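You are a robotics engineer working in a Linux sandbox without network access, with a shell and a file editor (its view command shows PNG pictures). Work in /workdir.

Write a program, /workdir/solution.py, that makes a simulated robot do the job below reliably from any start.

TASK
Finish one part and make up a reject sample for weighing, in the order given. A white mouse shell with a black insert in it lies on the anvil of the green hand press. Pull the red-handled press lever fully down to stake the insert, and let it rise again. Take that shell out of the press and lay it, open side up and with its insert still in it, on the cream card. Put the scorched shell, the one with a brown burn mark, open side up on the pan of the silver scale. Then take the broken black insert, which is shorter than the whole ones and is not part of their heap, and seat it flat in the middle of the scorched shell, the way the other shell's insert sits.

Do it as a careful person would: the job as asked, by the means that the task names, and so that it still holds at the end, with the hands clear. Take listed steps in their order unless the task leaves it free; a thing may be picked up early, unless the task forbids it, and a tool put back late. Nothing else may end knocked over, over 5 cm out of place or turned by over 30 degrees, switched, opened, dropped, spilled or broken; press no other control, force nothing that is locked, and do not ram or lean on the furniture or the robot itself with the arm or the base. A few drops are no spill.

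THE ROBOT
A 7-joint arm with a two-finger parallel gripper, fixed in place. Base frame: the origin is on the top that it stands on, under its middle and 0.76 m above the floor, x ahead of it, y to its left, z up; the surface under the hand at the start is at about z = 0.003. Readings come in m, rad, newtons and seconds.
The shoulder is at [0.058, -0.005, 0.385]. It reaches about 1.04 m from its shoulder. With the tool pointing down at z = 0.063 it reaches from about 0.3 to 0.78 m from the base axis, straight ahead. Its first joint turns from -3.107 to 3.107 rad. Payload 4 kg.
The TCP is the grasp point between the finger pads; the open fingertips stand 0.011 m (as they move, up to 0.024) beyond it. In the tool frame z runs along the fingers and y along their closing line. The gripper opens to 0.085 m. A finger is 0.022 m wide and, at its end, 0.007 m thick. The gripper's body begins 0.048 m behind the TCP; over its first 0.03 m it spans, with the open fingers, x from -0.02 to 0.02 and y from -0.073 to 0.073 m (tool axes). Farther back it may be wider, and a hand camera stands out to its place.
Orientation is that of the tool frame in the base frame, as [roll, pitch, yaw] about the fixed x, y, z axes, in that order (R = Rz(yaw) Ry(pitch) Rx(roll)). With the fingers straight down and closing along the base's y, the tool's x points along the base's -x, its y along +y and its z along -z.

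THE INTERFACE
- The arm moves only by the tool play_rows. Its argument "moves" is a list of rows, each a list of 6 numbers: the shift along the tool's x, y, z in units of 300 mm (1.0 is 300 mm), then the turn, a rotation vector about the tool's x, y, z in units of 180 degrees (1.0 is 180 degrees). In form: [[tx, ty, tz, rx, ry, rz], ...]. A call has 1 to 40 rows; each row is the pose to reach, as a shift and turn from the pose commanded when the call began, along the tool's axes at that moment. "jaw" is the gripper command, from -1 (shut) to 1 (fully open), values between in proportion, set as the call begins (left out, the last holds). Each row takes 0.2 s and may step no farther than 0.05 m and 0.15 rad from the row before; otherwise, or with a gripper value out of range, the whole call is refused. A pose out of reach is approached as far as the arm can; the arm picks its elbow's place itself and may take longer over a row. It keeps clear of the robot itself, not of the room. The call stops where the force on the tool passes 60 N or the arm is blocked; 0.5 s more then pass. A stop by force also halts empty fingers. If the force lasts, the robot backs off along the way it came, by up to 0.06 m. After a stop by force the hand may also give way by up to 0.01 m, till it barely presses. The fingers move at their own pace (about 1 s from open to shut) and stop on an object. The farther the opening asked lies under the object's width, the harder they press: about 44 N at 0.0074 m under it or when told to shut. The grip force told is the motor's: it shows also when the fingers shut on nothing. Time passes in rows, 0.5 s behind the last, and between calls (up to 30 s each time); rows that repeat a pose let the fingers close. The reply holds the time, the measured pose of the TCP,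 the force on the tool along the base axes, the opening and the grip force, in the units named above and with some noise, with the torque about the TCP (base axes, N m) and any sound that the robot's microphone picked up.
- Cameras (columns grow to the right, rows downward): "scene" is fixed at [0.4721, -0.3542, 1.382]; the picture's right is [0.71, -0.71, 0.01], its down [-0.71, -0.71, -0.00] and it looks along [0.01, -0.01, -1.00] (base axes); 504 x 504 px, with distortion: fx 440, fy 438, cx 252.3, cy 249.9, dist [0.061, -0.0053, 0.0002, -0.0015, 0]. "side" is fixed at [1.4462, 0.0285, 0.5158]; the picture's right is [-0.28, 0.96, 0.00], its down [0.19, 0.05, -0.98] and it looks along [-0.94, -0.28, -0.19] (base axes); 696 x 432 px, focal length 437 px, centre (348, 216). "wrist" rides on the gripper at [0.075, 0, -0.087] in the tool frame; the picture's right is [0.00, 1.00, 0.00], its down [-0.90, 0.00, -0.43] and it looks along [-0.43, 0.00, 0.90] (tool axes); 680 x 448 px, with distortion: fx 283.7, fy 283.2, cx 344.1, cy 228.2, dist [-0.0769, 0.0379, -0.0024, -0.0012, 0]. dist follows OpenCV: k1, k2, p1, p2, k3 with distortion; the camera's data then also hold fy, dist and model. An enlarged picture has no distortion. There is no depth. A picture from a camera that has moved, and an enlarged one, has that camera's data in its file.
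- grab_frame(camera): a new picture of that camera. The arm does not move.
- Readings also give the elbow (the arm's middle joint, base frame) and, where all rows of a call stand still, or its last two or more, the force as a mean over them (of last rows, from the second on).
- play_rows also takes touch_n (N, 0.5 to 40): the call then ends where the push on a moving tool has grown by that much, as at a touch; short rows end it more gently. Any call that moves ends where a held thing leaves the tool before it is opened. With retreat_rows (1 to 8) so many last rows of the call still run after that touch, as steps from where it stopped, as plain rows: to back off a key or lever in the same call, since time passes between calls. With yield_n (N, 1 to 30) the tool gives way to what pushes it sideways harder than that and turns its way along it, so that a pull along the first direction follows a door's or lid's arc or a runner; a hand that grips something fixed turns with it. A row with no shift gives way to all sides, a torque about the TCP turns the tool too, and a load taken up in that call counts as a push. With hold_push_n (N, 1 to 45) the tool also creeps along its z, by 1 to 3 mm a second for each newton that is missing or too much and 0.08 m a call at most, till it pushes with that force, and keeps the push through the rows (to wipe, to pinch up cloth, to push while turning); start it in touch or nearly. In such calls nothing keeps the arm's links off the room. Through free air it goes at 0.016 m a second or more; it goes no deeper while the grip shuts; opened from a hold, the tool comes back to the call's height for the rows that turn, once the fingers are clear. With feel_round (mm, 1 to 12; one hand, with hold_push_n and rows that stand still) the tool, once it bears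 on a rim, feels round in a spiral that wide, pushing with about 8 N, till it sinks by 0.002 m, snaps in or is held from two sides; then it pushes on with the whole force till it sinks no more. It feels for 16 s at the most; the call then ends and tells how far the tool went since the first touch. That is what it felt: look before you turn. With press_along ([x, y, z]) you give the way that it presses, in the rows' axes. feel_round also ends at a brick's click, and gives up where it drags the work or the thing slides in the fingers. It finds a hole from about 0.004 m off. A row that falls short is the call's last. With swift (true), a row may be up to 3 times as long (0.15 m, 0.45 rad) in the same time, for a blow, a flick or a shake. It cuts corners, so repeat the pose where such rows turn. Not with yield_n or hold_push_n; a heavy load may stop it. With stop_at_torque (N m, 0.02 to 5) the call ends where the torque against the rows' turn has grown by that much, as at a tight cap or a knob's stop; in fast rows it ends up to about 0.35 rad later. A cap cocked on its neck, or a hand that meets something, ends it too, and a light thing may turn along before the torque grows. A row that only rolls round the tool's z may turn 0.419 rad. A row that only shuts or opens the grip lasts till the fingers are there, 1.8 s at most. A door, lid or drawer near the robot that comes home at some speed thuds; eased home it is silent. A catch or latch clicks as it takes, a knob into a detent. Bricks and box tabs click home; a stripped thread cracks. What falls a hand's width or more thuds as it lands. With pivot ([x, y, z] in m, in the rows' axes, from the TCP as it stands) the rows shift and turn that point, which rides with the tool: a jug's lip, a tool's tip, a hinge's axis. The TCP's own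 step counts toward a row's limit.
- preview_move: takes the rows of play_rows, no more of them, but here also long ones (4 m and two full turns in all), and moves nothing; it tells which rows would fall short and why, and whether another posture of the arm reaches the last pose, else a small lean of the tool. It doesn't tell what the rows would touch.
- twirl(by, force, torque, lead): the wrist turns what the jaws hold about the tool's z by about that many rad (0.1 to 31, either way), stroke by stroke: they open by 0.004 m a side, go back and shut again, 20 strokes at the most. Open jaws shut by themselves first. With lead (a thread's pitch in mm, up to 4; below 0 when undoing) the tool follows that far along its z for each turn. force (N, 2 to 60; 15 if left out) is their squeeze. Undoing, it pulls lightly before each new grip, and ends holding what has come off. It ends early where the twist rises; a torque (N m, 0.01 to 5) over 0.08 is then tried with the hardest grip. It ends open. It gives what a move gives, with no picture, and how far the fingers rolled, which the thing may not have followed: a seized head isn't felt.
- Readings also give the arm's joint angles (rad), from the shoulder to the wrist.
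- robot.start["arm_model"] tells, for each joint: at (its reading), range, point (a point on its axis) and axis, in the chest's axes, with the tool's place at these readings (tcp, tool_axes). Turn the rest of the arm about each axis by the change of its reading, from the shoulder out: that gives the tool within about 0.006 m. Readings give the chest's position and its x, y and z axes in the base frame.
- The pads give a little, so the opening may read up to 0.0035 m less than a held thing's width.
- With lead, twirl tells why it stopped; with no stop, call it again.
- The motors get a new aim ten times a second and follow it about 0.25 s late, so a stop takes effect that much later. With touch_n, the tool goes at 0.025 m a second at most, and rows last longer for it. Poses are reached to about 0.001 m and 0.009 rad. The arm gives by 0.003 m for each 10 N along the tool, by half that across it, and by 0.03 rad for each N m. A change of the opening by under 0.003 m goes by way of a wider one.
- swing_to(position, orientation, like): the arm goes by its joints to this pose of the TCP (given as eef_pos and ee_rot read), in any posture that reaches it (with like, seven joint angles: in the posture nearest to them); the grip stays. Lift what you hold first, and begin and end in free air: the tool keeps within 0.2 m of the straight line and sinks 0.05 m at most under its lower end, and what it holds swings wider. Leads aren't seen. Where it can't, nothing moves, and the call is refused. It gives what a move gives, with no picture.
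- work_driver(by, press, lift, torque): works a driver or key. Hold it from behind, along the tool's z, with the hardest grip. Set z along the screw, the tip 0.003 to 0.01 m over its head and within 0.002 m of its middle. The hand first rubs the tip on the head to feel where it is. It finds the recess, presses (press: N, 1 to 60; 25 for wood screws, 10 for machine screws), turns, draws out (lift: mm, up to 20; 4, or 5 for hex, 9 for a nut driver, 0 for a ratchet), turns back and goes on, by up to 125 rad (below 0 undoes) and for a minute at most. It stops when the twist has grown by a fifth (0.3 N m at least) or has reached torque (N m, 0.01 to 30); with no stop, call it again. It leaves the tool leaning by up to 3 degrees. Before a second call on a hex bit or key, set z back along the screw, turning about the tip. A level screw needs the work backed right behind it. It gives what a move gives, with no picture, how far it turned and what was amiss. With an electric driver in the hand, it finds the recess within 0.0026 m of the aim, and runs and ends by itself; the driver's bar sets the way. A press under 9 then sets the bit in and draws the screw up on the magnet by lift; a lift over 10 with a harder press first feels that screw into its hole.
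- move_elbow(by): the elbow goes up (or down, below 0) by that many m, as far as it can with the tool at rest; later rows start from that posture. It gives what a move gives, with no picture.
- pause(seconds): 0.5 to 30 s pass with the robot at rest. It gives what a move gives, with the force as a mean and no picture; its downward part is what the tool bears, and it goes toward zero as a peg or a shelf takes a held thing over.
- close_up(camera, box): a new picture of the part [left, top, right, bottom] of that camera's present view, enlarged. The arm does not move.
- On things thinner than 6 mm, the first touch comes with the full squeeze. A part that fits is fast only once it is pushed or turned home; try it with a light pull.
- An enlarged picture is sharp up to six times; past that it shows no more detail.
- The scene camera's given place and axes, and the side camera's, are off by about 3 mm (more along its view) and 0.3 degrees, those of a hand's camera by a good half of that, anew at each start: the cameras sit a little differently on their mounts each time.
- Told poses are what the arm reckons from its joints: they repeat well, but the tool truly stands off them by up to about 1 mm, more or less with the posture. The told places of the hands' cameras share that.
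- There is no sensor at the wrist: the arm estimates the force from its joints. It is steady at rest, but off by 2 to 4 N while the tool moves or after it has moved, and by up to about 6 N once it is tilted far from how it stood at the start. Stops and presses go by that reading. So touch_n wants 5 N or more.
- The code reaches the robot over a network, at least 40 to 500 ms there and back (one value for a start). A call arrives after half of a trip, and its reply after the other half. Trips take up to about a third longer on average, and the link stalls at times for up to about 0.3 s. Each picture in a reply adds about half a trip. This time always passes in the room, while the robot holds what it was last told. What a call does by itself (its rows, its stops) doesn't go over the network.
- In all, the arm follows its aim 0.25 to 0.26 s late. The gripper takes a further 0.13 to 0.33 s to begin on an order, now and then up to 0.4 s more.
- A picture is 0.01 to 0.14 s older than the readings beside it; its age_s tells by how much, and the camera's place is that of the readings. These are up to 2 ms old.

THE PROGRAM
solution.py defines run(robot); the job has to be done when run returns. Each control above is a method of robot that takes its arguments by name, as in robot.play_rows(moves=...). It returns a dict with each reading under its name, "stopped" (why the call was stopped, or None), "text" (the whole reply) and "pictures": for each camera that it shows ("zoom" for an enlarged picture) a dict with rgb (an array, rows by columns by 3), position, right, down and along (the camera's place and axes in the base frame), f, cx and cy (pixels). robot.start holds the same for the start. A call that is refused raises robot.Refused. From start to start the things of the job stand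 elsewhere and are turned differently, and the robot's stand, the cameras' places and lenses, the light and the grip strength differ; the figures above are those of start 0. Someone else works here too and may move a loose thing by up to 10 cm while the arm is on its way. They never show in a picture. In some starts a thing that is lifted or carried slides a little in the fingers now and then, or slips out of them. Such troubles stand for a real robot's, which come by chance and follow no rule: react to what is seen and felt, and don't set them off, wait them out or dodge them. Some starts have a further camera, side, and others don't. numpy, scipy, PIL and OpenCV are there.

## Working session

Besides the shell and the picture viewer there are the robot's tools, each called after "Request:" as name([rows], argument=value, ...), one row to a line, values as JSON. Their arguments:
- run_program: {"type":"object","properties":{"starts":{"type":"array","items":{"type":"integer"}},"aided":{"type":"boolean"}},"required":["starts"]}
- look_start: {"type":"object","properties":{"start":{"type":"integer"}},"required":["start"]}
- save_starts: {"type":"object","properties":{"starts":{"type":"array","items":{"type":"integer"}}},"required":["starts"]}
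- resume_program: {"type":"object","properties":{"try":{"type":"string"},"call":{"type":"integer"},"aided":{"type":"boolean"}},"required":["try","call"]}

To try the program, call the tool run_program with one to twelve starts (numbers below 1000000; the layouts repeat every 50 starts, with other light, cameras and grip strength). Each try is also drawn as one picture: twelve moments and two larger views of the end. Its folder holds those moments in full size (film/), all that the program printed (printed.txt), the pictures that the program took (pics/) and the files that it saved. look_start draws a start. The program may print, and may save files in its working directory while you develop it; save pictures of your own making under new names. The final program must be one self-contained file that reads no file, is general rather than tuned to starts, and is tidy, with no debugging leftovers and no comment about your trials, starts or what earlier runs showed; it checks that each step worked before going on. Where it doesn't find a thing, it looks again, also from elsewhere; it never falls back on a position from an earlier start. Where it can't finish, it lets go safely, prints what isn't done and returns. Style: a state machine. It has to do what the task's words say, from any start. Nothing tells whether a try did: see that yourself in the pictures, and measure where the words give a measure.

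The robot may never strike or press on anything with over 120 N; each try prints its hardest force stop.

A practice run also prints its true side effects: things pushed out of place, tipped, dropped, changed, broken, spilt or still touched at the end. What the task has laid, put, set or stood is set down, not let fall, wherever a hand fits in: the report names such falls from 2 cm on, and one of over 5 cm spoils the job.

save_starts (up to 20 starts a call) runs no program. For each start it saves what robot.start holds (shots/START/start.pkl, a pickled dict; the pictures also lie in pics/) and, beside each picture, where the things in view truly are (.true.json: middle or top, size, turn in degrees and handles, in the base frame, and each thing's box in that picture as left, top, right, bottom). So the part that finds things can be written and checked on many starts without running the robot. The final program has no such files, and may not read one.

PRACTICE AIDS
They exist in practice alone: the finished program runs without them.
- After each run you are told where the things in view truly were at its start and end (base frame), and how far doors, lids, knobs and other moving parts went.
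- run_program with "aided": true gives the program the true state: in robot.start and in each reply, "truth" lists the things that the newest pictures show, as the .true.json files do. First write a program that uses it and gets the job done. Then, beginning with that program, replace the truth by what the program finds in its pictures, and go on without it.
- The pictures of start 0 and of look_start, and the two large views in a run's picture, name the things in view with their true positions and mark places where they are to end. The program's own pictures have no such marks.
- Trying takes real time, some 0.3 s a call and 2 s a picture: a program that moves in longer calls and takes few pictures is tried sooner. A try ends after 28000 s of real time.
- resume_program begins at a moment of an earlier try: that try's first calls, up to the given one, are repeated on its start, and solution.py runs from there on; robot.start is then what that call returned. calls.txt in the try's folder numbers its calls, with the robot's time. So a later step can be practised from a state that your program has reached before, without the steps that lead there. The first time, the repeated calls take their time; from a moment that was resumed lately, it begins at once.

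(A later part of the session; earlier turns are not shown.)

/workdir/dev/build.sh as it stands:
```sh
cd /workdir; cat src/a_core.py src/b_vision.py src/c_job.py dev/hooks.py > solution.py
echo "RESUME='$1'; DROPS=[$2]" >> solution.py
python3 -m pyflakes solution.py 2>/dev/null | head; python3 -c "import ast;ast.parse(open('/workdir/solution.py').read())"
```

```bash
cd /workdir && sed -n 1,420p src/c_job.py
```

```text
class Eyes:
    """Takes pictures; those of the hand's camera are placed by the arm's own readings."""

    def __init__(self, robot, arm):
        self.robot, self.arm = robot, arm
        self.cameras = {name: View(picture) for name, picture in robot.start['pictures'].items()}
        self.mount = arm.pose.inverse() @ self.cameras['wrist'].eye

    def place(self, camera, view):
        if camera == 'wrist':
            view.eye = self.arm.pose @ self.mount
        return view

    def look(self, camera='wrist'):
        self.arm.settle()
        return self.place(camera, View(self.robot.grab_frame(camera=camera)['pictures'][camera]))

    def close_up(self, point, size, camera='wrist'):
        """An enlarged picture of a patch of that size round the point."""
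        self.arm.settle()
        whole = self.place(camera, self.cameras[camera])
        half = np.minimum(max(10, size / 2 / whole.grain(point)), whole.size / 2)
        middle = np.clip(whole.pixels(point), half, whole.size - half)
        corners = [int(corner) for corner in (*(middle - half), *(middle + half))]
        return self.place(camera, View(self.robot.close_up(camera=camera, box=corners)['pictures']['zoom']))

    def calibrate(self):
        """Corrects the hand camera's place by where it sees the open fingers."""
        view, told = self.look(), self.arm.pose @ STRIPS_AT
        seen, share = fit([view], STRIPS, spot(view, STRIPS, told, 0.006, [0])[0][1], 0.002, SHIFTING)
        if share > 0.8 and np.linalg.norm(seen.p - told.p) < 0.009:
            self.mount = self.mount.shifted((told.p - seen.p) @ self.arm.pose.R)


# ---------------------------------------------------------------- the hand's poses

PRESS_BALLS = np.vstack([balls([-0.08, 0.10, 0.03], [-0.08, 0.10, 0.38], 0.04, 9),
                         balls([-0.078, 0.06, 0.23], [-0.078, -0.025, 0.23], 0.04, 4),
                         balls([-0.078, 0.06, 0.29], [-0.078, -0.025, 0.29], 0.04, 4), [[-0.078, -0.03, 0.355, 0.045]],
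                         balls([-0.077, -0.035, 0.02], [-0.077, -0.035, 0.11], 0.06, 3),
                         balls(PIVOT - [0.04, 0, 0], PIVOT, 0.025, 2), balls(PIVOT, [0, -0.062, 0.495], 0.016, 9)])


def on_lever(press, angle, lean=0.4):
    """The tool round the handle when the lever is pulled by that angle; it leans from the pivot's line to spare reach."""
    out, along = np.array([0, -np.sin(LEVER_LEAN + angle), np.cos(LEVER_LEAN + angle)]), np.array([1.0, 0, 0])
    tool = press @ Pose(PIVOT + out * LEVER_LENGTH, np.column_stack([out, np.cross(along, out), along]))
    return Pose(tool.p, turn(lean * np.cross(tool.R[:, 2], unit(tool.p - SHOULDER))) @ tool.R)


def viewpoint(point, heading, dip, distance):
    """The tool's pose at which its camera looks at the point."""
    tool = Pose.pointing(point, heading, dip + np.arctan2(CAMERA_LOOKS[0], CAMERA_LOOKS[2]))
    return tool.shifted(-tool.R @ (CAMERA_LOOKS * distance + CAMERA_AT))


def upright_over(point, yaw):
    """The upright tool's pose at which its camera stands straight over the point."""
    tool = Pose.pointing(point + UP * 0.16, yaw, np.pi / 2)
    return tool.shifted(-tool.R @ CAMERA_AT)


def slanting(point, heading, pitch):
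    """The straddling tool's pose at which the lowest corners of its fingertips stand on both sides of the point."""
    tool = Pose.pointing(point, heading, pitch)
    return tool.shifted(-tool.R @ [-0.011 * np.sign(tool.R[2, 0]), 0, tip_reach(STRADDLE)])


def pinch(rim, heading, slope, lean=0, roll=1):
    """The tool's pose, in the shell's frame, with its fingers on both sides of the wall under that point of the rim."""
    tool = Pose.pointing(np.array(rim) / 1000, deg(heading), deg(slope), roll * np.pi / 2).backed(-0.013)
    return Pose(tool.p, tool.R @ turn([0, deg(lean) * roll, 0])).backed(tip_reach(0))


PRESS_PINCH = pinch((-50.5, -22.2, 24.5), 53, 65, lean=20)
WALLS = [((-49.5, -23.2, 24.5), 53, 65), ((52.5, -23.2, 24), 132, 60), ((-8, -37.5, 25), 84, 70)]
PINCHES = [pinch(np.multiply(rim, (1, side, 1)), heading * side, slope, roll=roll)
           for rim, heading, slope in WALLS for side in (1, -1) for roll in (1, -1)]

INSERT_WIDTH, STRADDLE, INSERT_SQUEEZE = 0.0277, 0.040, 0.0205
FOOTPRINT = disc(0, 0, 0.028)
PROBES = 0.0009 * np.array([(0, 0, 0), (1, 0, 0), (-1, 0, 0), (0, 1, 0), (0, -1, 0), (1, 1, 0), (-1, -1, 0), (1, -1, 0),
                            (-1, 1, 0), (2, 0, 0), (-2, 0, 0)])

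Sighting = collections.namedtuple('Sighting', 'likeness pose shape')
Kind = collections.namedtuple('Kind', 'name forms least decoys')
Load = collections.namedtuple('Load', 'kind hold')
MAT_TOP = 0.003
GROUNDS = {GREEN: 0.0, DARK: MAT_TOP, PALE: PAN_TOP}
THE_SCALE = Kind('scale', [(SCALE, PAN_TOP)], 0.72, {})
THE_CARD = Kind('card', [(CARD, CARD_TOP)], 0.78, {})
THE_PART = Kind('finished part', [(WHOLE[PALE], CARD_TOP + FLOOR)], 0.55, {})
THE_SHELL = Kind('scorched shell', [(SCORCHED[ground], height) for ground, height in GROUNDS.items()], 0.66, {})
THE_INSERT = Kind('broken insert', [(shapes[ground], height) for shapes in (BROKEN, OVERTURNED) for ground, height in GROUNDS.items()],
                  0.55, WHOLE)

by_likeness = operator.attrgetter('likeness')


def measured(views, shape, pose, freedom=SLIDING):
    """The shape fitted to the views; its likeness is the share of its edges that show."""
    pose, share = fit(views, shape, pose, 1.2 * shape.cell, freedom)
    return Sighting(share, pose, shape)


# ---------------------------------------------------------------- the job

STEPS = ('staking the insert', 'laying the part on the card', 'putting the scorched shell on the scale',
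         'seating the broken insert', 'the last check')
MOST_TRIES = 14


class Job:
    """A state machine: each state does one step, checks it, and returns the next state."""

    def __init__(self, robot):
        self.arm = Arm(robot)
        self.eyes = Eyes(robot, self.arm)
        self.press = self.scale = self.card = self.part = self.shell = self.insert = self.outline = None
        self.staked = False
        self.load = None
        self.places = {}
        self.views = collections.deque(maxlen=6)
        self.tries = collections.Counter()
        self.steps_done = 0

    def run(self):
        after_trouble = {self.stake: self.survey, self.lay_part: self.check_part, self.weigh_shell: self.check_shell}
        after_trouble.update(dict.fromkeys((self.seat_insert, self.fetch_insert, self.lay_aside, self.turn_over), self.check_insert))
        state = self.survey
        while state and self.tries[state] < MOST_TRIES:
            self.tries[state] += 1
            try:
                state = state()
            except Trouble as trouble:
                print(f'{state.__name__}: {trouble}')
                self.stand_clear()
                state = after_trouble.get(state, state)
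        self.stand_clear()
        print('Not done: ' + ', '.join(STEPS[self.steps_done:]) if state else 'Done.')

    def take_on(self, kind, pose):
        """Notes that the hand holds the thing at that pose."""
        self.load = Load(kind, pose.inverse() @ self.arm.pose)

    def let_go(self, opening):
        if self.load:
            self.places[self.load.kind.name] = (self.arm.pose @ self.load.hold.inverse()).p * [1, 1, 0]
        self.load = None
        self.arm.grip(opening)

    def stand_clear(self):
        """Sets down what the hand holds, and draws back."""
        arm = self.arm
        try:
            if self.load and arm.now['grip_force'] > 5 and arm.opening > 0.001:
                arm.touch(arm.aim.raised(-0.16), step=0.005)
        except Trouble as trouble:
            print(trouble)
        self.let_go(arm.opening + 0.008)
        arm.move(arm.aim.backed(0.06), step=0.015)
        arm.move(arm.aim.backed(0.03), opening=FULL_OPENING)

    # ------------------------------------------------------------ looking for things

    def vantages(self):
        """Names cameras to search with, moving the arm out of the way and to new lookouts in between."""
        yield 'scene'
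        middle = bearing(self.scale.p) if self.scale else 0.0
        for heading in middle + np.array([1.3, 0.5, -0.4, -1.2]):
            self.arm.prepare([(0, [Pose.pointing(level(heading) * 0.38 + UP * 0.56, heading, deg(80))])])
            yield from ('scene', 'wrist')

    def over_scale(self, point, margin=0.0):
        return self.scale is not None and SCALE.gap(self.scale, np.array([*point[:2], PAN_TOP])) < margin

    def sightings(self, view, kind, near, reach):
        """Where the view shows a thing of that kind within reach of a point, the likeliest first."""
        found = []
        for shape, height in kind.forms:
            for likeness, pose in spot(view, shape, Pose.flat([*near[:2], height], 0), reach, count=3):
                supported = kind is THE_SCALE or self.over_scale(pose.p) == (height == PAN_TOP)
                if likeness < kind.least or not supported:
                    continue
                if not kind.decoys or likeness > spot(view, kind.decoys[shape.look.ground], pose, 0.012)[0][0]:
                    found.append(Sighting(likeness, pose, shape))
        return sorted(found, key=lambda sighting: -sighting.likeness)

    def likely_places(self, kind):
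        """Where to look for a thing: where it last was, then wherever it shows from afar."""
        if kind.name in self.places:
            yield self.places[kind.name]
        near = self.places.get(kind.name, self.scale([0, 0.2, 0]) if self.scale else self.press.p * 0.7)
        tiles = sorted((near + step for step in lattice(0.28 if kind is THE_PART else 0.84, 0.28).reshape(-1, 3)),
                       key=lambda tile: apart(tile, near))
        for camera in self.vantages():
            view = self.eyes.look(camera)
            if view.grain(near) < 1.3 * kind.forms[0][0].cell:
                found = self.sightings(view, kind, near, 0.6)
            else:
                found = []
                for tile in tiles:
                    if view.shows(tile) and 0.15 < apart(tile, (0, 0)) < 1.0 and not (found and found[0].likeness > kind.least + 0.1):
                        found += self.sightings(self.eyes.close_up(tile, 0.38, camera), kind, tile, 0.15)
                        found.sort(key=lambda sighting: -sighting.likeness)
            yield from (sighting.pose.p for sighting in found[:2])

    def look_down(self, point, distance):
        self.arm.prepare([(abs(swerve), [viewpoint(point, bearing(point) + swerve, np.pi / 2, distance)])
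                          for swerve in (0, 0.5, -0.5, 1, -1)])
        self.views.append(self.eyes.look())
        return self.views[-1]

    def measure(self, kind, place):
        """Looks down on the place and measures the thing there, or near there; None if it isn't there."""
        radius = kind.forms[0][0].radius
        distance = 0.17 + radius
        for _ in range(2):
            view = self.look_down(place, distance)
            if radius < 0.04:
                view = self.eyes.close_up(place, 0.28)
            found = self.sightings(view, kind, place, 0.13)
            if not found:
                return None
            place, off = found[0].pose.p, apart(found[0].pose.p, place)
            if off < 0.04:
                view = self.eyes.close_up(place, 2.6 * radius)
                fitted = [(likeness, measured([view], shape, pose)) for likeness, pose, shape in self.sightings(view, kind, place, 0.012)]
                if fitted:
                    return max(fitted, key=lambda pair: pair[0] + pair[1].likeness)[1]
        return None

    def still_there(self, kind, pose):
        """Whether a look from where the hand is shows the thing at that pose."""
        self.views.append(self.eyes.look())
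        return max(spot(self.views[-1], shape, pose, 0.004, [0])[0][0] for shape, _ in kind.forms) > 0.45

    def locate(self, kind):
        for place in self.likely_places(kind):
            sighting = self.measure(kind, place)
            if sighting:
                self.places[kind.name] = sighting.pose.p
                return sighting
        raise Trouble(f'the {kind.name} is not to be found')

    # ------------------------------------------------------------ the press

    def survey(self):
        for camera in self.vantages():
            press = find_press(self.eyes.look(camera))
            if press:
                self.set_press(press)
                return self.stake
        raise Trouble('the press is not to be found')

    def set_press(self, press):
        self.press = press
        self.arm.linkage.obstacles = np.column_stack([press(PRESS_BALLS[:, :3]), PRESS_BALLS[:, 3]])

    def handle_offset(self):
        """How far the raised handle stands from where it is thought to be."""
        view, tool = self.eyes.look(), on_lever(self.press, 0, lean=0)
        likeness, handle = spot(view, HANDLE, tool @ Pose([0, 0, 0], turn([np.pi, 0, 0])), 0.04, [0])[0]
        if likeness < 0.6:
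            raise Trouble('the handle is not up')
        return view.point_at(view.pixels(fit([view], HANDLE, handle, HANDLE.cell)[0].p), tool.p[2]) - tool.p

    def stake(self):
        arm = self.arm

        def arc(first, last, step):
            return [on_lever(self.press, deg(angle)) for angle in np.linspace(first, last, 2 + int(abs(last - first) / step))]

        arm.prepare([(0, [on_lever(self.press, 0).backed(0.13)] + arc(0, 110, 10))], with_hand=False)
        self.eyes.calibrate()
        self.set_press(self.press.shifted(self.handle_offset()))
        if not self.staked:
            arm.go(on_lever(self.press, 0).backed(0.06))
            arm.go(on_lever(self.press, 0), touch_n=10)
            arm.grip(0.036)
            stop = arm.move(*arc(0, 96, 4))
            if not stop:
                stop = arm.move(*arc(98, 120, 2), touch_n=25)
                arm.move(arm.aim, rest=10, hold_push_n=35, press_along=[0, 1, 0])
            _, back, up = self.press.inverse()(arm.pose.p) - PIVOT
            angle = np.degrees(np.arctan2(-back, up) - LEVER_LEAN)
            self.staked = bool(stop) and angle > 101
            arm.move(*arc(angle, 0, 4))
            arm.grip(FULL_OPENING)
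            arm.go(on_lever(self.press, 0).backed(0.13))
            if not self.staked:
                raise Trouble('the lever did not come fully down')
            self.handle_offset()
        self.steps_done = 1
        return self.check_part

    # ------------------------------------------------------------ the two shells

    def part_on_anvil(self):
        """The part's pose by its insert, or None if the anvil is bare."""
        seat = (self.press @ ON_ANVIL).raised(FLOOR)
        self.arm.prepare([(abs(swerve), [viewpoint(seat.p, seat.yaw + swerve, deg(50), 0.28)]) for swerve in (0, 0.15, -0.15)])
        view = self.eyes.close_up(seat.p, 0.14)
        likeness, pose = spot(view, WHOLE[PALE], seat, 0.03, ALL_ROUND[np.cos(ALL_ROUND) > 0.7])[0]
        return fit([view], WHOLE[PALE], pose, 0.0015)[0].raised(-FLOOR) if likeness > THE_PART.least else None

    def card_shows(self, view):
        """Whether the card's corners show where they were; the part may cover the rest."""
        corners = CARD_FACE / 1000
        inside, outside = (view.read(self.card(corners + np.sign(corners) * by), view.blurred(0.002, self.card.p))[:, LIGHTNESS]
                           for by in (-0.007, 0.012))
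        return np.sum(inside - np.median(outside) > 0.5) >= 3

    def check_part(self):
        if self.scale is None:
            self.scale = self.locate(THE_SCALE).pose
        if self.card is None or not self.card_shows(self.look_down(self.card.p, 0.24)):
            self.card = self.locate(THE_CARD).pose
        anvil = self.press @ ON_ANVIL
        if apart(self.places.get(THE_PART.name, anvil.p), anvil.p) < 0.06:
            self.part = self.part_on_anvil()
            if self.part:
                return self.lay_part
            self.places[THE_PART.name] = anvil([-0.14, 0, 0]) * [1, 1, 0]
        self.part = self.locate(THE_PART).pose.raised(-FLOOR)
        if np.any(np.abs(self.card.inverse()(self.part.p)[:2]) > (0.018, 0.012)):
            return self.lay_part
        self.steps_done = 2
        return self.check_shell

    def carry_shell(self, kind, shell, choices, with_hand=True):
        """Pinches a shell's wall and sets it down; each choice is the poses from the pinch to the place."""
        arm = self.arm
        _, near, at, *way, place, clear = arm.prepare(
            [(cost, [poses[0].backed(0.13), poses[0].backed(0.04), *poses, poses[-1].backed(0.06)]) for cost, poses in choices], with_hand)
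        arm.go(near, opening=0.018)
        if not self.still_there(kind, shell.raised(FLOOR) if kind is THE_PART else shell):
            raise Trouble(f'the {kind.name} has moved')
        if arm.touch(at, step=0.01) and np.linalg.norm(arm.pose.p - at.p) > 0.005:
            raise Trouble('the fingers met something')
        arm.grip(0)
        if not 0.0012 < arm.opening < 0.006:
            raise Trouble('the fingers did not get the wall')
        self.take_on(kind, shell)
        arm.go(*way, step=0.02)
        arm.touch(place.raised(-0.008))
        self.let_go(0.012)
        arm.go(clear, step=0.015)
        arm.go(clear.raised(0.04), opening=FULL_OPENING)

    def moves_across(self, shell, places, height):
        """The ways to take a shell that lies in the open to one of the (cost, pose) places."""
        choices = []
        for (cost, place), hold in itertools.product(places, PINCHES):
            at, to = shell @ hold, place @ hold
            cost += 0.15 * sum(abs(wrap(bearing(tool.R[:, 2]) - bearing(tool.p))) for tool in (at, to))
            cost += 0.2 * abs(wrap(place.yaw - shell.yaw))
            choices.append((cost, [at, at.raised(height - shell.p[2]), to.raised(height - place.p[2]), to.raised(0.008), to]))
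        return choices

    def lay_part(self):
        part, card = self.part, self.card
        yaw = part.yaw + wrap(2 * (card.yaw - part.yaw)) / 2
        places = [(5 * abs(swerve), Pose.flat(card.p, yaw + swerve)) for swerve in (0, 0.12, 0.25)]
        if part.p[2] < ON_ANVIL.p[2] / 2:
            self.carry_shell(THE_PART, part, self.moves_across(part, places, 0.016 if apart(part.p, card.p) < 0.04 else 0.045))
        else:
            at = part @ PRESS_PINCH
            out = [at, at.raised(0.003), at.shifted(UP * 0.003 - level(part.yaw) * 0.14)]
            self.carry_shell(THE_PART, part, [(cost, out + [place.raised(height) @ PRESS_PINCH for height in (0.05, 0.012, 0)])
                                              for cost, place in places], with_hand=False)
        return self.check_part

    def check_shell(self):
        self.scale = self.locate(THE_SCALE).pose
        self.shell = self.locate(THE_SHELL).pose
        if apart(self.shell.p, self.scale.p) > 0.015:
            return self.weigh_shell
        self.steps_done = 3
        return self.check_insert

    def weigh_shell(self):
        places = [(abs(swerve), self.scale @ Pose.flat([0, 0, 0], end + swerve)) for end in (0, np.pi)
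                  for swerve in (0, 0.4, -0.4, 0.8, -0.8)]
        self.carry_shell(THE_SHELL, self.shell, self.moves_across(self.shell, places, PAN_TOP + 0.011))
        return self.check_shell

    # ------------------------------------------------------------ the broken insert

    def hold_on_insert(self):
        """The upright tool's pose in the insert's frame; of its two ways round, the one that suits the shell."""
        return Pose.pointing(UP * tip_reach(STRADDLE), np.pi * (np.cos(self.shell.yaw - bearing(self.shell.p)) < 0), np.pi / 2)

    def insert_in_shell(self, above, aslant):
        """The broken insert as it lies in the shell; None if there is none."""
        guesses = [Sighting(*guess, shapes[PALE]) for shapes in (BROKEN, OVERTURNED)
                   for guess in spot(above, shapes[PALE], self.shell.raised(FLOOR), 0.035, count=2)]
        share, pose, shape = max((measured([above], guess.shape, guess.pose) for guess in guesses), key=by_likeness)
        if share < 0.45:
            return None
        return max((measured([above, aslant], shape, pose.raised(height), FREE) for height in (0, 0.003, 0.006)), key=by_likeness)

    def check_insert(self):
        self.views.clear()
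        heading = (self.shell @ self.hold_on_insert()).yaw
        _, over = self.arm.prepare([(0, [upright_over(self.shell.p + level(heading) * beyond, heading) for beyond in (0.06, 0)])])
        if not self.still_there(THE_SHELL, self.shell):
            return self.check_shell
        aslant = self.eyes.close_up(self.shell.p, 0.11)
        self.arm.go(over)
        above = self.eyes.close_up(self.shell.p, 0.13)
        inside = self.insert_in_shell(above, aslant)
        if inside:
            lie = self.shell.raised(FLOOR).inverse() @ inside.pose
            DBG('inside', inside.likeness, inside.shape is BROKEN[PALE], lie)
            if (inside.shape is BROKEN[PALE] and apart(lie.p, (0, 0)) < 0.004 and abs(lie.yaw) < deg(10) and lie.p[2] < 0.0017
                    and lie.R[2, 2] > np.cos(deg(6))):
                self.steps_done = 4
```

```bash
cd /workdir && sed -n 420,621p src/c_job.py
```

```text
                self.steps_done = 4
                return self.review
            self.outline = inside.pose(inside.shape.points)
            return self.fetch_insert
        self.outline = black_patch(above, self.shell.raised(0.008), lambda points: SHELL.gap(self.shell, points) < -0.002)
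        if self.outline is not None:
            return self.fetch_insert
        pins = find_pins(self.eyes.close_up(self.shell(PINS.mean(axis=0)), 0.035), self.shell)
        if pins is None:
            print('the pins do not show')
            return self.check_shell
        self.shell = pins
        self.insert = _, insert, shape = self.locate(THE_INSERT)
        self.outline = insert(shape.points)
        if shape in OVERTURNED.values():
            return self.turn_over if self.in_the_open(insert.p) else self.fetch_insert
        return self.seat_insert if self.under_fingers(insert @ self.hold_on_insert(), STRADDLE) <= insert.p[2] else self.fetch_insert

    def ground_under(self, points):
        """How high the scale and the scorched shell stand at the points."""
        inner, gap = self.shell.inverse()(points), SHELL.gap(self.shell, points)
        on_pin = np.linalg.norm(inner[..., None, :2] - PINS[:, :2], axis=-1).min(axis=-1) < 0.003
        heights = np.select([on_pin, POCKET.gap(self.shell, points) < -0.001, gap < 0.003],
                            [PINS[0, 2], FLOOR, np.clip(RIM_TOP + 1.5 * gap, LEDGE, RIM_TOP)], 0.0)
        return heights + PAN_TOP * (SCALE.gap(self.scale, points) < 0.002)

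    def under_fingers(self, tool, opening):
        """The highest ground under the upright hand's fingertips."""
        tips = [[x, side * (opening / 2 + y), 0] for x in np.linspace(-0.011, 0.011, 5) for y in (0, 0.0035, 0.007) for side in (1, -1)]
        return self.ground_under(tool(tips)).max()

    def bare(self, points):
        """Which of the points have shown as plain green table."""
        return np.any([(view.read(points, view.blurred(0.003, self.scale.p))[..., GREENNESS] > 0.22) & view.shows(points)
                       for view in self.views], axis=0)

    def in_the_open(self, point):
        return self.bare(point * [1, 1, 0] + disc(0, 0, 0.045)).all()

    def low_way(self, start, goal, winding=0):
        """Poses of the insert from where it lies to over the goal, always as low as what is under it allows."""
        gate = goal.p if self.over_scale(start.p) == self.over_scale(goal.p) else self.scale([0, 0.125, 0])
        swivel = wrap(goal.yaw - start.yaw) + winding
        stops = [Pose.flat(start.p + (gate - start.p) * share, start.yaw + swivel * share) for share in (0.25, 0.5, 0.75, 1)]
        way = [start] + in_steps(start, stops + [goal], 0.008, 0.1)
        feet = np.array([pose.p * [1, 1, 0] + FOOTPRINT for pose in way])
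        scale_gap, shell_gap = SCALE.gap(self.scale, feet), SHELL.gap(self.shell, feet)
        known = self.bare(feet) | (scale_gap < 0.03) | (np.linalg.norm(feet[..., :2] - start.p[:2], axis=2) < 0.04)
        under = np.select([shell_gap < 0.001, scale_gap < 0.001, known], [PAN_TOP + RIM_TOP, PAN_TOP, 0.0], 0.042)
        heights = ndimage.maximum_filter1d(under.max(axis=1), 3) + 0.007
        return [Pose([*pose.p[:2], height], pose.R) for pose, height in zip(way, heights)]

    def grip_insert(self, at, opening, lift):
        """Lowers the fingers on both sides of the insert, as far as its ground lets them, and grips it."""
        arm = self.arm
        arm.go(at.raised(0.045), opening=opening)
        arm.touch(at.raised(-0.008), step=0.005)
        depth = arm.pose.p[2] - at.p[2]
        DBG('depth', depth * 1000)
        if depth > 0.012:
            raise Trouble('the fingers met something')
        arm.go(Pose([*at.p[:2], arm.pose.p[2] + lift], at.R))
        arm.grip(INSERT_SQUEEZE)
        if arm.opening < INSERT_WIDTH - 0.003:
            raise Trouble('the fingers did not get the insert')

    def take_insert(self):
        """Grips the insert across its spine; returns its way to the seat."""
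        arm, hold, (_, insert, shape) = self.arm, self.hold_on_insert(), self.insert
        self.views.append(self.eyes.look('scene'))
        ways = [self.low_way(insert, self.shell, winding) for winding in (0, 2 * np.pi, -2 * np.pi)
                if abs(wrap(self.shell.yaw - insert.yaw) + winding) < 5.9]
        choices = [(0.01 * len(way), [upright_over(insert.p, (insert @ hold).yaw), insert @ hold] + [pose @ hold for pose in way[::3]])
                   for way in ways]
        chosen = arm.prepare(choices)
        share, insert, _ = measured([self.eyes.close_up(insert.p, 0.07)], shape, insert)
        if share < 0.6:
            raise Trouble('the insert has moved')
        self.grip_insert(insert @ hold, STRADDLE, 0.0015)
        DBG('vertical', arm.pose.inverse() @ insert)
        self.take_on(THE_INSERT, insert)
        return next(way for way, (_, poses) in zip(ways, choices) if poses is chosen)

    def seen_in_hand(self):
        """The insert's pose between the fingers, or None if it sits far from how it was gripped."""
        expected = self.arm.pose @ self.load.hold.inverse()
        view = self.eyes.close_up(expected.p, 0.06)
        likeness, pose = spot(view, BROKEN[PALE], expected, 0.007, deg(np.arange(-12, 13, 4)))[0]
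        seen = measured([view], BROKEN[PALE], pose).pose
        slide = np.linalg.norm(seen(PINS) - expected(PINS), axis=1).max()
        DBG('in hand', self.arm.pose.inverse() @ seen, likeness, slide * 1000)
        return seen if likeness > 0.45 and slide < 0.0012 + 0.0004 * self.tries[self.lay_aside] else None

    def seat_insert(self):
        arm, seat = self.arm, self.shell.raised(FLOOR)
        way = self.take_insert()
        if abs(arm.opening - INSERT_WIDTH) > 0.002:
            return self.lay_aside
        hold = Pose(UP * self.load.hold.p[2], self.hold_on_insert().R)
        near = 1 + next(k for k, pose in enumerate(way) if apart(pose.p, seat.p) < 0.075)
        arm.go(*[pose @ hold for pose in way[:near]])
        if near > 1 and not self.still_there(THE_SHELL, self.shell):
            return self.lay_aside
        arm.go(*[pose @ hold for pose in way[near - 1:]])
        if arm.touch(seat.raised(0.012) @ hold, step=0.005):
            return self.lay_aside
        seen = self.seen_in_hand()
        if seen is None:
            return self.lay_aside
        self.take_on(THE_INSERT, seen)
        for probe in PROBES:
            target = seat @ Pose.flat(probe, 0) @ self.load.hold
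            arm.come_down_on(target.raised(0.0072))
            arm.touch(target.raised(-0.002), step=0.0016)
            DBG('probe', probe * 1000, seat.inverse() @ arm.pose @ self.load.hold.inverse(), arm.pose.p[2])
            if arm.pose.p[2] - target.p[2] < 0.0036:
                self.let_go(arm.opening + 0.005)
                arm.go(arm.aim.raised(0.045), step=0.01)
                arm.grip(FULL_OPENING)
                return self.check_insert
        return self.lay_aside

    def grips_on(self, outline):
        """Upright grips on an outline as (cost, centre, heading, opening); the best bite deep at two opposite points."""
        grips = []
        for heading, aside in itertools.product(ALL_ROUND[:24], np.linspace(-0.015, 0.015, 7)):
            frame = Pose.flat(outline.mean(axis=0) * [1, 1, 0] + level(heading) * aside, heading)
            points = frame.inverse()(outline)
            points = points[np.abs(points[:, 0]) < 0.012]
            if len(points) < 10 or np.ptp(points[:, 1]) < INSERT_WIDTH - 0.002:
                continue
            low, high = points[:, 1].min(), points[:, 1].max()
            centre, opening = frame([0, (low + high) / 2, 0]), high - low + 0.006
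            centre[2] = self.under_fingers(Pose.flat(centre, heading), opening)
            one, other = points[points[:, 1] < low + 0.0015], points[points[:, 1] > high - 0.0015]
            bite = min(one[:, 2].mean() - centre[2], other[:, 2].mean() - centre[2], 0.0025)
            skew = np.abs(one[:, :1] - other[:, 0]).min()
            on_corner = sum(np.abs(end[:, 0]).min() > 0.009 for end in (one, other))
            grips.append((100 * skew - 1000 * bite + 0.4 * on_corner + 20 * abs(aside), centre, heading, opening))
        return sorted(grips, key=operator.itemgetter(0))

    def fetch_insert(self):
        """Takes the insert out of a tight place, by whatever grip fits there."""
        grips = self.grips_on(self.outline)[:3]
        if not grips:
            raise Trouble('no grip fits the insert')
        _, centre, heading, opening = grips[(self.tries[self.fetch_insert] - 1) % len(grips)]
        DBG('grip', _, self.shell.inverse()(centre) * 1000, np.degrees(wrap(heading - self.shell.yaw)), opening)
        tools = [Pose.pointing(centre + UP * tip_reach(opening), heading + end, np.pi / 2) for end in (0, np.pi)]
        _, at, _ = self.arm.prepare([(0, [at.raised(0.08), at, at.shifted(self.scale.R[:, 1] * 0.05 + UP * 0.03)]) for at in tools])
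        self.grip_insert(at, opening, 0)
        self.take_on(THE_INSERT, Pose.flat(centre, 0))
        return self.lay_aside

    def lay_aside(self):
        """Lays the held insert on the open table behind the scale."""
        arm, hold = self.arm, self.load.hold
        start = arm.aim @ hold.inverse()
        spots = self.scale(np.array([(0, 0.165, -PAN_TOP), (0.08, 0.165, -PAN_TOP), (-0.08, 0.165, -PAN_TOP), (0, 0.24, -PAN_TOP)]))
        goal = Pose.flat(max(spots, key=self.in_the_open), start.yaw)
        arm.go(*[pose @ hold for pose in self.low_way(start, goal)])
        arm.touch(goal.raised(-0.01) @ hold)
        self.let_go(arm.opening + 0.008)
        arm.go(arm.aim.raised(0.06), step=0.015)
        arm.grip(FULL_OPENING)
        return self.check_insert

    def turn_over(self):
        """Grips the overturned insert at a slant, stands it on its end leaning over, and lets it lie down."""
        arm, (_, insert, shape) = self.arm, self.insert
        self.views.append(self.eyes.look('scene'))
        choices = []
        for end, swerve in itertools.product((0, np.pi), ALL_ROUND[::4]):
            heading, last_heading = insert.yaw + end, insert.yaw + end + wrap(swerve)
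            at = slanting(insert.p, heading, deg(128))
            down = Pose.pointing(insert.p + UP * 0.05, last_heading, deg(24))
            under_hand = Pose.flat(insert.p, last_heading)([(-x, y, 0) for x in (0.06, 0.1, 0.14, 0.18) for y in (-0.04, 0, 0.04)])
            choices.append((0.3 * abs(wrap(swerve)) + 3 * np.mean(~self.bare(under_hand)),
                            [at.raised(0.06), at, at.raised(0.02), Pose.pointing(insert.p + UP * 0.055, last_heading, np.pi / 2),
                             down, down.raised(-0.035)]))
        _, at, *way, down = arm.prepare(choices)
        if spot(self.eyes.look(), shape, insert, 0.004, [0])[0][0] < 0.4:
            raise Trouble('the insert has moved')
        self.grip_insert(at, STRADDLE, 0.0008)
        self.take_on(THE_INSERT, insert)
        arm.go(*way, step=0.02)
        arm.touch(down.raised(-0.01))
        self.let_go(0.05)
        arm.go(arm.aim.raised(0.1), step=0.02)
        arm.grip(FULL_OPENING)
        return self.check_insert

    def review(self):
        """A last look at the card and the scale, from clear above them."""
        self.look_down((self.card.p + self.scale.p) / 2, 0.33)
        if self.card_shows(self.views[-1]) and self.still_there(THE_PART, self.part.raised(FLOOR)) and self.still_there(THE_SHELL, self.shell):
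            return None
        return self.check_part


def run(robot):
    Job(robot).run()
```

```bash
cd /workdir && cat src/b_vision.py; cat dev/brief.sh; cat dev/seatlog.py; nproc
```

```text
# ---------------------------------------------------------------- pictures

LIGHTNESS, WARMTH, GREENNESS = range(3)


def tones(rgb):
    """Lightness, warmth and greenness, as logarithms, so that the light's strength and tint only add to them."""
    return np.log(np.float32(rgb) + 12) @ np.float32([[1 / 3, 1, -0.5], [1 / 3, 0, 1], [1 / 3, -1, -0.5]])


class View:
    """A picture and the camera that took it."""

    def __init__(self, picture):
        self.colours = tones(picture['rgb'])
        self.size = np.array(self.colours.shape[1::-1])
        self.eye = Pose(picture['position'], np.column_stack([picture[k] for k in ('right', 'down', 'along')]))
        self.focal = np.array([picture['f'], picture.get('fy', picture['f'])])
        self.centre = np.array([picture['cx'], picture['cy']]) - 0.5
        self.lens = np.zeros(5) if picture.get('dist') is None else np.array(picture['dist'])

    def pixels(self, points):
        seen = (np.asarray(points) - self.eye.p) @ self.eye.R
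        x, y = np.moveaxis(np.clip(seen[..., :2] / np.maximum(seen[..., 2:], 1e-4), -1.6, 1.6), -1, 0)
        k1, k2, p1, p2, k3 = self.lens
        r = x * x + y * y
        bulge = 1 + r * (k1 + r * (k2 + r * k3))
        bent = [x * bulge + 2 * p1 * x * y + p2 * (r + 2 * x * x), y * bulge + 2 * p2 * x * y + p1 * (r + 2 * y * y)]
        return np.stack(bent, -1) * self.focal + self.centre

    def shows(self, points):
        pixels = self.pixels(points)
        return np.all((pixels >= 0) & (pixels <= self.size - 1), axis=-1)

    def point_at(self, pixel, height):
        """Where the pixel's ray meets that height."""
        slopes = cv2.undistortPoints(((pixel - self.centre) / self.focal).reshape(1, 1, 2), np.eye(3), self.lens)
        ray = self.eye.R @ np.append(slopes, 1)
        return self.eye.p + ray * (height - self.eye.p[2]) / ray[2]

    def grain(self, point):
        """The size of a pixel at that point."""
        return max(0.02, (point - self.eye.p) @ self.eye.R[:, 2]) / self.focal[0]

    def blurred(self, length, point):
        return cv2.GaussianBlur(self.colours, (0, 0), float(np.clip(length / self.grain(point), 0.4, 30)))

    def read(self, points, image=None):
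        """The colours at an array of points."""
        pixels = self.pixels(points).astype(np.float32)
        found = cv2.remap(self.colours if image is None else image, pixels.reshape(-1, pixels.shape[-2], 2), None,
                          cv2.INTER_LINEAR, borderMode=cv2.BORDER_REPLICATE)
        return found.reshape(*pixels.shape[:-1], -1)

    def plan(self, frame, reach, cell):
        """A square of the frame's x-y plane as a map, and the points of its cells."""
        points = frame(lattice(reach, cell))
        return self.read(points, self.blurred(0.4 * cell, frame.p)), points


def lattice(reach, cell):
    count = int(np.ceil(reach / cell))
    x, y = np.meshgrid(*[np.arange(-count, count + 1) * cell] * 2)
    return np.stack([x, y, 0 * x], -1)


# ---------------------------------------------------------------- what the things look like (corners in mm)

def box(x0, y0, x1, y1, z=0.0, rounding=0.0):
    arcs = [(x1 - rounding, y1 - rounding), (x0 + rounding, y1 - rounding), (x0 + rounding, y0 + rounding),
            (x1 - rounding, y0 + rounding)]
    turns = np.linspace(0, np.pi / 2, 5) if rounding else [0.0]
    return np.array([[x, y, z] + rounding * level(k * np.pi / 2 + a) for k, (x, y) in enumerate(arcs) for a in turns])


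def disc(x, y, radius, z=0.0):
    return np.array([[x, y, z] + radius * level(a) for a in np.arange(12) * np.pi / 6])


def rod(a, b):
    a, b = np.append(a, 3.2), np.append(b, 3.2)
    side = np.cross(UP, unit(b - a)) * 0.9
    return np.array([a - side, b - side, b + side, a + side]), 2


def sheet(corners, z):
    return np.array([[x, y, z] for x, y in corners])


def both_sides(corners):
    """A ring of corners from those on its left half."""
    return np.vstack([corners, np.array(corners)[::-1] * [1, -1, 1]])


def mirrored(parts):
    return [(corners * [-1, 1, 1], depth) for corners, depth in parts]


class Look:
    """How a thing stands out from its ground: the ground's colour, the weight of each tone, and the tones' step inward."""

    def __init__(self, ground, weights=(1, 1, 1), inward=None):
        self.ground, self.weights = ground, np.float32(weights)
        self.inward = None if inward is None else np.float32(inward)


class Shape:
    """A thing's patches of colour, to spot it by, and its outlines, to measure it by."""

    def __init__(self, patches, outlines, look, cell, margin, extent=None, depths=None, ignored=()):
        self.patches = [(corners / 1000, colour) for corners, colour in patches]
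        self.look, self.cell, self.margin = look, cell / 1000, margin / 1000
        self.extent = np.vstack(outlines if extent is None else extent) / 1000
        self.ignored = [corners / 1000 for corners in ignored]
        self.radius = np.linalg.norm(self.extent[:, :2], axis=1).max()
        edges, rings = [], [np.float32(corners[:, :2]) for corners in outlines]
        for corners, ring, depth in zip(outlines, rings, depths or itertools.repeat(0)):
            outward = np.sign(cv2.contourArea(ring, oriented=True))
            for a, b in zip(corners, np.roll(corners, -1, axis=0)):
                normal = outward * unit(np.cross(b - a, UP))
                for point in np.linspace(a, b, 2 * int(np.ceil(np.linalg.norm(b - a) / cell)) + 1)[1::2]:
                    beside = tuple((point + 0.4 * normal)[:2].tolist())
                    if all(cv2.pointPolygonTest(other, beside, False) < 0 for other in rings):
                        edges.append([point / 1000, normal, UP * depth / 1000])
        self.points, self.normals, self.depths = np.swapaxes(edges, 0, 1)
        self.height = (self.points - self.depths / 2)[:, 2].mean()

    def silhouette(self, eye):
        """The edge points as seen from a place in the shape's frame: the near walls end at their foot."""
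        near = ((eye - self.points) * self.normals).sum(axis=1) > 0
        return self.points - self.depths * near[:, None]

    def gap(self, pose, points):
        """How far the points lie outside the outline, if that is convex, seen from above; below zero inside."""
        inner = pose.inverse()(points)[..., None, :]
        return ((inner - self.points) * self.normals).sum(axis=-1).max(axis=-1)

    def stamp(self, yaw):
        """The thing drawn from above at that turn, and the part of the drawing that counts."""
        count, fine = int(np.ceil((self.radius + self.margin) / self.cell)), 4

        def cells(corners):
            return np.int32(np.round((corners @ turn(UP * yaw)[:2].T / self.cell + count + 0.5) * fine - 0.5))

        side = 2 * count + 1
        drawing = np.full((side * fine, side * fine, 3), self.look.ground, np.float32)
        for corners, colour in self.patches:
            cv2.fillPoly(drawing, [cells(corners)], colour)
        mask, hull = np.zeros(drawing.shape[:2], np.float32), cv2.convexHull(cells(self.extent))
        cv2.polylines(cv2.fillPoly(mask, [hull], 1), [hull], True, 1, int(2 * fine * self.margin / self.cell))
        for corners in self.ignored:
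            cv2.fillPoly(mask, [cells(corners)], 0)
        drawing, mask = (cv2.resize(a, (side, side), interpolation=cv2.INTER_AREA) for a in (tones(drawing), mask))
        return cv2.GaussianBlur(drawing, (0, 0), 0.5) * self.look.weights, mask / mask.sum()


GREEN, DARK, PALE, BLACK = (45, 105, 80), (35, 42, 48), (200, 203, 208), (22, 22, 24)
BRIGHTER = Look(DARK, inward=(1, 0, 0))

RIM = both_sides([(63, 13, 22), (43, 34, 26), (6.5, 39.5, 28), (-37, 35, 26), (-63, 13, 23)])
BURN = [(sheet([(4, -39), (43, -34), (63, -13), (63, 13), (43, 34), (14, 38), (10, 0)], 0), (165, 120, 65)),
        (sheet([(35, -35), (43, -34), (63, -13), (63, 13), (44, 33), (44, 20), (33, 5), (32, -20)], 0), (55, 38, 32))]
FLOOR_AND_SLOTS = [box(-36, -22, 33, 20), box(33, -4, 57, 4), box(47, -18, 56, -10), box(47, 10, 56, 18)]
SCORCHED = {ground: Shape([(RIM, (180, 182, 186))] + BURN, [RIM], Look(ground), cell=3, margin=8, ignored=FLOOR_AND_SLOTS)
            for ground in (GREEN, PALE, DARK)}
SHELL = SCORCHED[GREEN]
POCKET = Shape([], [both_sides([(35, 8, 0), (18, 18, 0), (-18, 18, 0), (-35, 8, 0)])], Look(PALE), cell=6, margin=0)
FLOOR, LEDGE, RIM_TOP = 0.002, 0.005, 0.026
PINS = np.array([[0.007, 0.0109, 0.007], [-0.007, 0.0109, 0.007]])

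# The insert's frame is the shell's when it is seated, raised to the shell's floor.
# Each part is an outline on its top, and its thickness.
SPINE = [(sheet([(-12, 13.8), (12, 13.8), (13.3, 11.7), (6.5, 9.1), (-6.5, 9.1), (-13.3, 11.7)], 4), 4)]
INNER_KEY = [(sheet([(1, -6.2), (10.4, -5.9), (12.4, -13.1), (1, -13.9)], 2.6), 1.6), rod((1.7, 10), (2.3, -7)),
             rod((5.7, 10), (8.7, -7))]
OUTER_KEY = [(sheet([(-27.3, -6.1), (-18.8, -12.8), (-14.1, -6.2), (-22, -0.9)], 2.6), 1.6), rod((-8.6, 10.5), (-15.6, -5.8)),
             rod((-12.4, 11.3), (-23.1, -2.2)), (disc(-17.4, 5.2, 1.7, 3.2), 2)]
COMMON_PARTS = SPINE + INNER_KEY + mirrored(INNER_KEY) + OUTER_KEY
WHOLE_PARTS = COMMON_PARTS + mirrored(OUTER_KEY)
BROKEN_PARTS = COMMON_PARTS + [rod((12.3, 11.5), (13.9, 7.2))]
# Its gloss mirrors the lamps, and its walls mirror the table: on green only its colourless top is plain.
INSERT_LOOKS = [Look(GREEN, weights=(0.1, 0.5, 1.5), inward=(-0.1, 0.5, -1.5)),
                Look(PALE, weights=(1, 0.3, 0.3), inward=(-1, 0, 0)),
                Look(DARK, weights=(0.5, 1.5, 0.5), inward=(-0.5, 1.5, 0))]


def insert_shapes(parts):
    outlines, extent = [corners for corners, _ in parts], [corners for corners, _ in WHOLE_PARTS]
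    return {look.ground: Shape([(corners, BLACK) for corners in outlines], outlines, look, cell=1.3, margin=4, extent=extent,
                               depths=[depth * (look.ground != GREEN) for _, depth in parts]) for look in INSERT_LOOKS}


WHOLE, BROKEN, OVERTURNED = map(insert_shapes, (WHOLE_PARTS, BROKEN_PARTS, mirrored(BROKEN_PARTS)))

CARD_FACE = box(-63.5, -38, 63.5, 38)
CARD = Shape([(CARD_FACE, (235, 235, 225))], [CARD_FACE], BRIGHTER, cell=4, margin=10)
CARD_TOP = 0.004

SCALE_FACE = box(-84, -127, 84, 92, rounding=18)
SCALE = Shape([(SCALE_FACE, PALE), (box(-30, -116, 30, -92), (130, 160, 140)), (disc(56, -103, 9), (55, 55, 55))],
              [SCALE_FACE], BRIGHTER, cell=5, margin=10)
PAN_TOP = 0.021

# The pale strips on the sides of the wide open fingers; their frame is given in the tool's.
STRIPS_AT = Pose([0.011, 0, 0], np.array([[0, 0, 1], [0, -1, 0], [1, 0, 0]]))
STRIP_FACES = [box(-25.5, 44.4, 9, 49.7), box(-25.5, -49.7, 9, -44.4)]
STRIPS = Shape([(face, PALE) for face in STRIP_FACES], STRIP_FACES, BRIGHTER, cell=1.3, margin=2)

# The press's frame lies on the table under the lever's pivot, x along the pivot and y toward the column.
PIVOT = np.array([0.0, 0.0, 0.275])
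LEVER_LENGTH, LEVER_LEAN = 0.205, deg(16.3)
HANDLE_AT = PIVOT + LEVER_LENGTH * np.array([0, -np.sin(LEVER_LEAN), np.cos(LEVER_LEAN)])
HANDLE_FACE = box(-28.2, -11, 37.8, 11, rounding=8)
HANDLE = Shape([(HANDLE_FACE, (180, 40, 38))], [HANDLE_FACE], Look(PALE, (0.2, 1, 1), (0, 0.5, -0.5)), cell=2, margin=8)
PRESS_GREEN = (90, 140, 85)
PRESS_MARKS = [(disc(-80, 102.5, 14, 400), PALE), (box(-114, -23, -63, -12, 360, 5), PALE),
               (disc(-80, 102.5, 24, 400), PRESS_GREEN), (box(-92, 22, -62, 55, 320, 10), PRESS_GREEN),
               (np.linspace((0, -12, 316), (0, -43, 422), 8), BLACK)]
ON_ANVIL = Pose.flat([-0.077, -0.035, 0.115], deg(-18.3))


# ---------------------------------------------------------------- finding and measuring

SLIDING, SHIFTING, FREE = np.array([1, 1, 0, 0, 0, 1]), np.array([1, 1, 1, 0, 0, 0]), np.ones(6)
ALL_ROUND = np.arange(48) * np.pi / 24


def spot(view, shape, near, reach, turns=ALL_ROUND, count=1):
    """The poses in the plane of near, and within reach of it, at which the picture looks most like the shape.

    Returns them as (likeness, pose), the best first.
    """
    lift = near.R[:, 2] * shape.height
    plan, points = view.plan(near.shifted(lift), reach + shape.radius + shape.margin, shape.cell)
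    plan = (plan - plan.mean(axis=(0, 1))) * shape.look.weights
    layers, power, likeness = cv2.split(plan), (plan ** 2).sum(axis=2), []
    for yaw in turns:
        drawing, mask = shape.stamp(yaw)
        drawing -= np.tensordot(mask, drawing)
        sums = [cv2.matchTemplate(layer, mask, cv2.TM_CCORR) for layer in layers]
        scatter = cv2.matchTemplate(power, mask, cv2.TM_CCORR) - sum(s * s for s in sums)
        shared = cv2.matchTemplate(plan, drawing * mask[..., None], cv2.TM_CCORR)
        likeness.append(shared / np.sqrt((np.maximum(scatter, 0) + 0.01) * np.tensordot(mask, drawing ** 2).sum()))
    likeness, edge = np.array(likeness), len(mask) // 2
    points = points[edge:-edge, edge:-edge]
    best = np.where(view.shows(points), likeness.max(axis=0), 0)
    peaks = sorted(map(tuple, np.argwhere(best == ndimage.maximum_filter(best, edge))), key=lambda cell: -best[cell])
    return [(float(best[i, j]), Pose(points[i, j] - lift, near.R @ turn(UP * turns[likeness[:, i, j].argmax()])))
            for i, j in peaks[:count]]


def contrast(view, image, look, points, normals, width):
    """How plainly an edge shows at each of the points, from -1 to 1."""
    step = view.read(points - normals * width, image) - view.read(points + normals * width, image)
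    step = np.sqrt(step ** 2 @ np.float32([1, 0.3, 0.3])) if look.inward is None else step @ look.inward
    return step / (np.abs(step) + 0.2) * view.shows(points)


def fit(views, shape, pose, slack, freedom=SLIDING):
    """Moves the shape from a pose that is off by about slack till its edges lie on those in the views.

    Returns the pose and the share of the edges that show there.
    """
    chance = np.random.default_rng(0)
    finest = max(shape.cell / 5, *(view.grain(pose.p) for view in views))
    for width in np.geomspace(max(slack, finest), finest, 5):
        images = [view.blurred(0.7 * width, pose.p) for view in views]
        for stride in (1.0, 0.8, 0.6, 0.4, 0.25, 0.15):
            steps = chance.normal(size=(60, 6)) * freedom * width * stride
            steps[0] = 0
            steps[:, 3:] *= 1.5 / shape.radius
            shown = []
            for view, image in zip(views, images):
                arms = shape.silhouette(pose.inverse()(view.eye.p))
                points = pose(arms + steps[:, None, :3] + np.cross(steps[:, None, 3:], arms))
                shown.append(contrast(view, image, shape.look, points, shape.normals @ pose.R.T, width))
            shown = np.hstack(shown)
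            best = shown.mean(axis=1).argmax()
            pose = pose @ Pose(steps[best, :3], turn(steps[best, 3:]))
    return pose, float((shown[best] > 0.2).mean())


def find_press(view):
    """The press's pose, from its red handle and the parts round it, or None."""
    colours = view.blurred(0, view.eye.p)
    blobs, count = ndimage.label((colours[..., GREENNESS] < -0.36) & (colours[..., WARMTH] > 0.75))
    marks = np.vstack([corners for corners, _ in PRESS_MARKS]) / 1000
    wanted = tones([colour for corners, colour in PRESS_MARKS for _ in corners])
    wanted -= wanted.mean(axis=0)
    best, likeliest = None, 0.6
    for blob in range(1, count + 1):
        cells = np.argwhere(blobs == blob)[:, ::-1]
        handle = view.point_at(cells.mean(axis=0), HANDLE_AT[2])
        if not (view.shows(handle) and 2e-4 < len(cells) * view.grain(handle) ** 2 < 2.5e-3):
            continue
        poses = [Pose.flat(handle, yaw) @ Pose.flat(-HANDLE_AT, 0) for yaw in deg(np.arange(0, 360, 0.5))]
        seen = view.read(np.array([pose(marks) for pose in poses]), view.blurred(0.002, handle))
        seen -= seen.mean(axis=1, keepdims=True)
        likeness = (seen * wanted).sum(axis=(1, 2)) / np.sqrt(((seen ** 2).sum(axis=(1, 2)) + 0.5) * (wanted ** 2).sum())
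        if likeness.max() > likeliest:
            best, likeliest = poses[likeness.argmax()], likeness.max()
    return best


def find_pins(view, shell):
    """The shell's pose by its two pins, each a bright dot in a darker ring when seen from above; or None."""
    radius = np.linalg.norm(lattice(0.0008, 0.0001), axis=2)
    dot, ring = radius < 0.0004, (radius > 0.00055) & (radius < 0.00081)
    found = []
    for pin in PINS:
        plan, points = view.plan(shell @ Pose.flat(pin, 0), 0.004, 0.0001)
        answer = cv2.filter2D(plan[..., LIGHTNESS], -1, dot / dot.sum() - ring / ring.sum())
        if answer.max() < 0.03:
            return None
        found.append(points.reshape(-1, 3)[answer.argmax()])
    if abs(apart(*found) - apart(*PINS)) > 0.0005:
        return None
    return Pose.flat(np.mean(found, axis=0), bearing(found[0] - found[1])) @ Pose.flat(-PINS.mean(axis=0), 0)


def black_patch(view, near, allowed):
    """The points of the largest dark, colourless patch among the allowed ones, if it is as large as an insert; or None."""
    cell = 0.0005
    plan, points = view.plan(near, 0.07, cell)
    region = allowed(points)
    plan = plan - np.median(plan[region & (plan[..., LIGHTNESS] > np.median(plan[region][:, LIGHTNESS]))], axis=0)
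    dark = region & (plan[..., LIGHTNESS] < -0.6) & (np.abs(plan[..., WARMTH]) < 0.15) & (plan[..., GREENNESS] < 0.2)
    patches, count = ndimage.label(ndimage.binary_closing(ndimage.binary_opening(dark), iterations=5))
    patch = max((patches == k for k in range(1, count + 1)), key=np.sum, default=dark)
    DBG('patch', patch.sum() * cell ** 2 * 1e6)
    return points[patch] if patch.sum() * cell ** 2 > 2.5e-4 else None
# brief.sh RUN [from-pattern]
r=$(ls -d /workdir/runs/$1* | head -1)
awk "/${2:-==}/{f=1} f" $r/log.txt | grep -E "==|!!|TRUE insert|inside|patch|grip |depth|in hand|probe|still_there|card_shows" | awk '/TRUE/{k=$4 $5 $6 $7; if(k==p) next; p=k; sub(/tool.*/,"")} {print}' | sed 's/  */ /g' | cut -c1-130
import re,sys,glob,numpy as np
def pose(t): return [float(x) for x in re.findall(r'-?\d+\.?\d*',t)]
for r in sorted(sum([glob.glob('/workdir/runs/'+a+'*') for a in sys.argv[1:]],[]),key=lambda r:(r.split('/')[-1][:3],int(r.split('start')[1]))):
    out=[]
    for l in open(r+'/log.txt'):
        P=[pose(x) for x in re.findall(r'<[^>]*>',l)]
        if ' vertical ' in l: out.append('\n   V %.1f %.1f S %.1f %.1f y%.0f'%(*P[0][:2],*P[1][:2],abs(P[0][3])))
        elif ' in hand ' in l: out.append('H %.1f %.1f %.1f°'%(*P[0][:2],(P[0][3]+90)%180-90))
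        elif ' probe ' in l: out.append('(%.1f %.1f|%.1f)'%tuple(P[0][:3]))
        elif ' inside ' in l and not any('IN' in o for o in out[-3:]): out.append('IN %s %s'%(l.split()[2:4],P[0]))
        elif '!!' in l and l.split('!!')[1].strip()[:40] not in out: out.append(l.split('!!')[1].strip()[:40])
    print(r.split('/')[-1],*out)
2
```

```bash
cd /workdir && sh dev/build.sh && tail -1 solution.py
```

```text
RESUME=''; DROPS=[]
```

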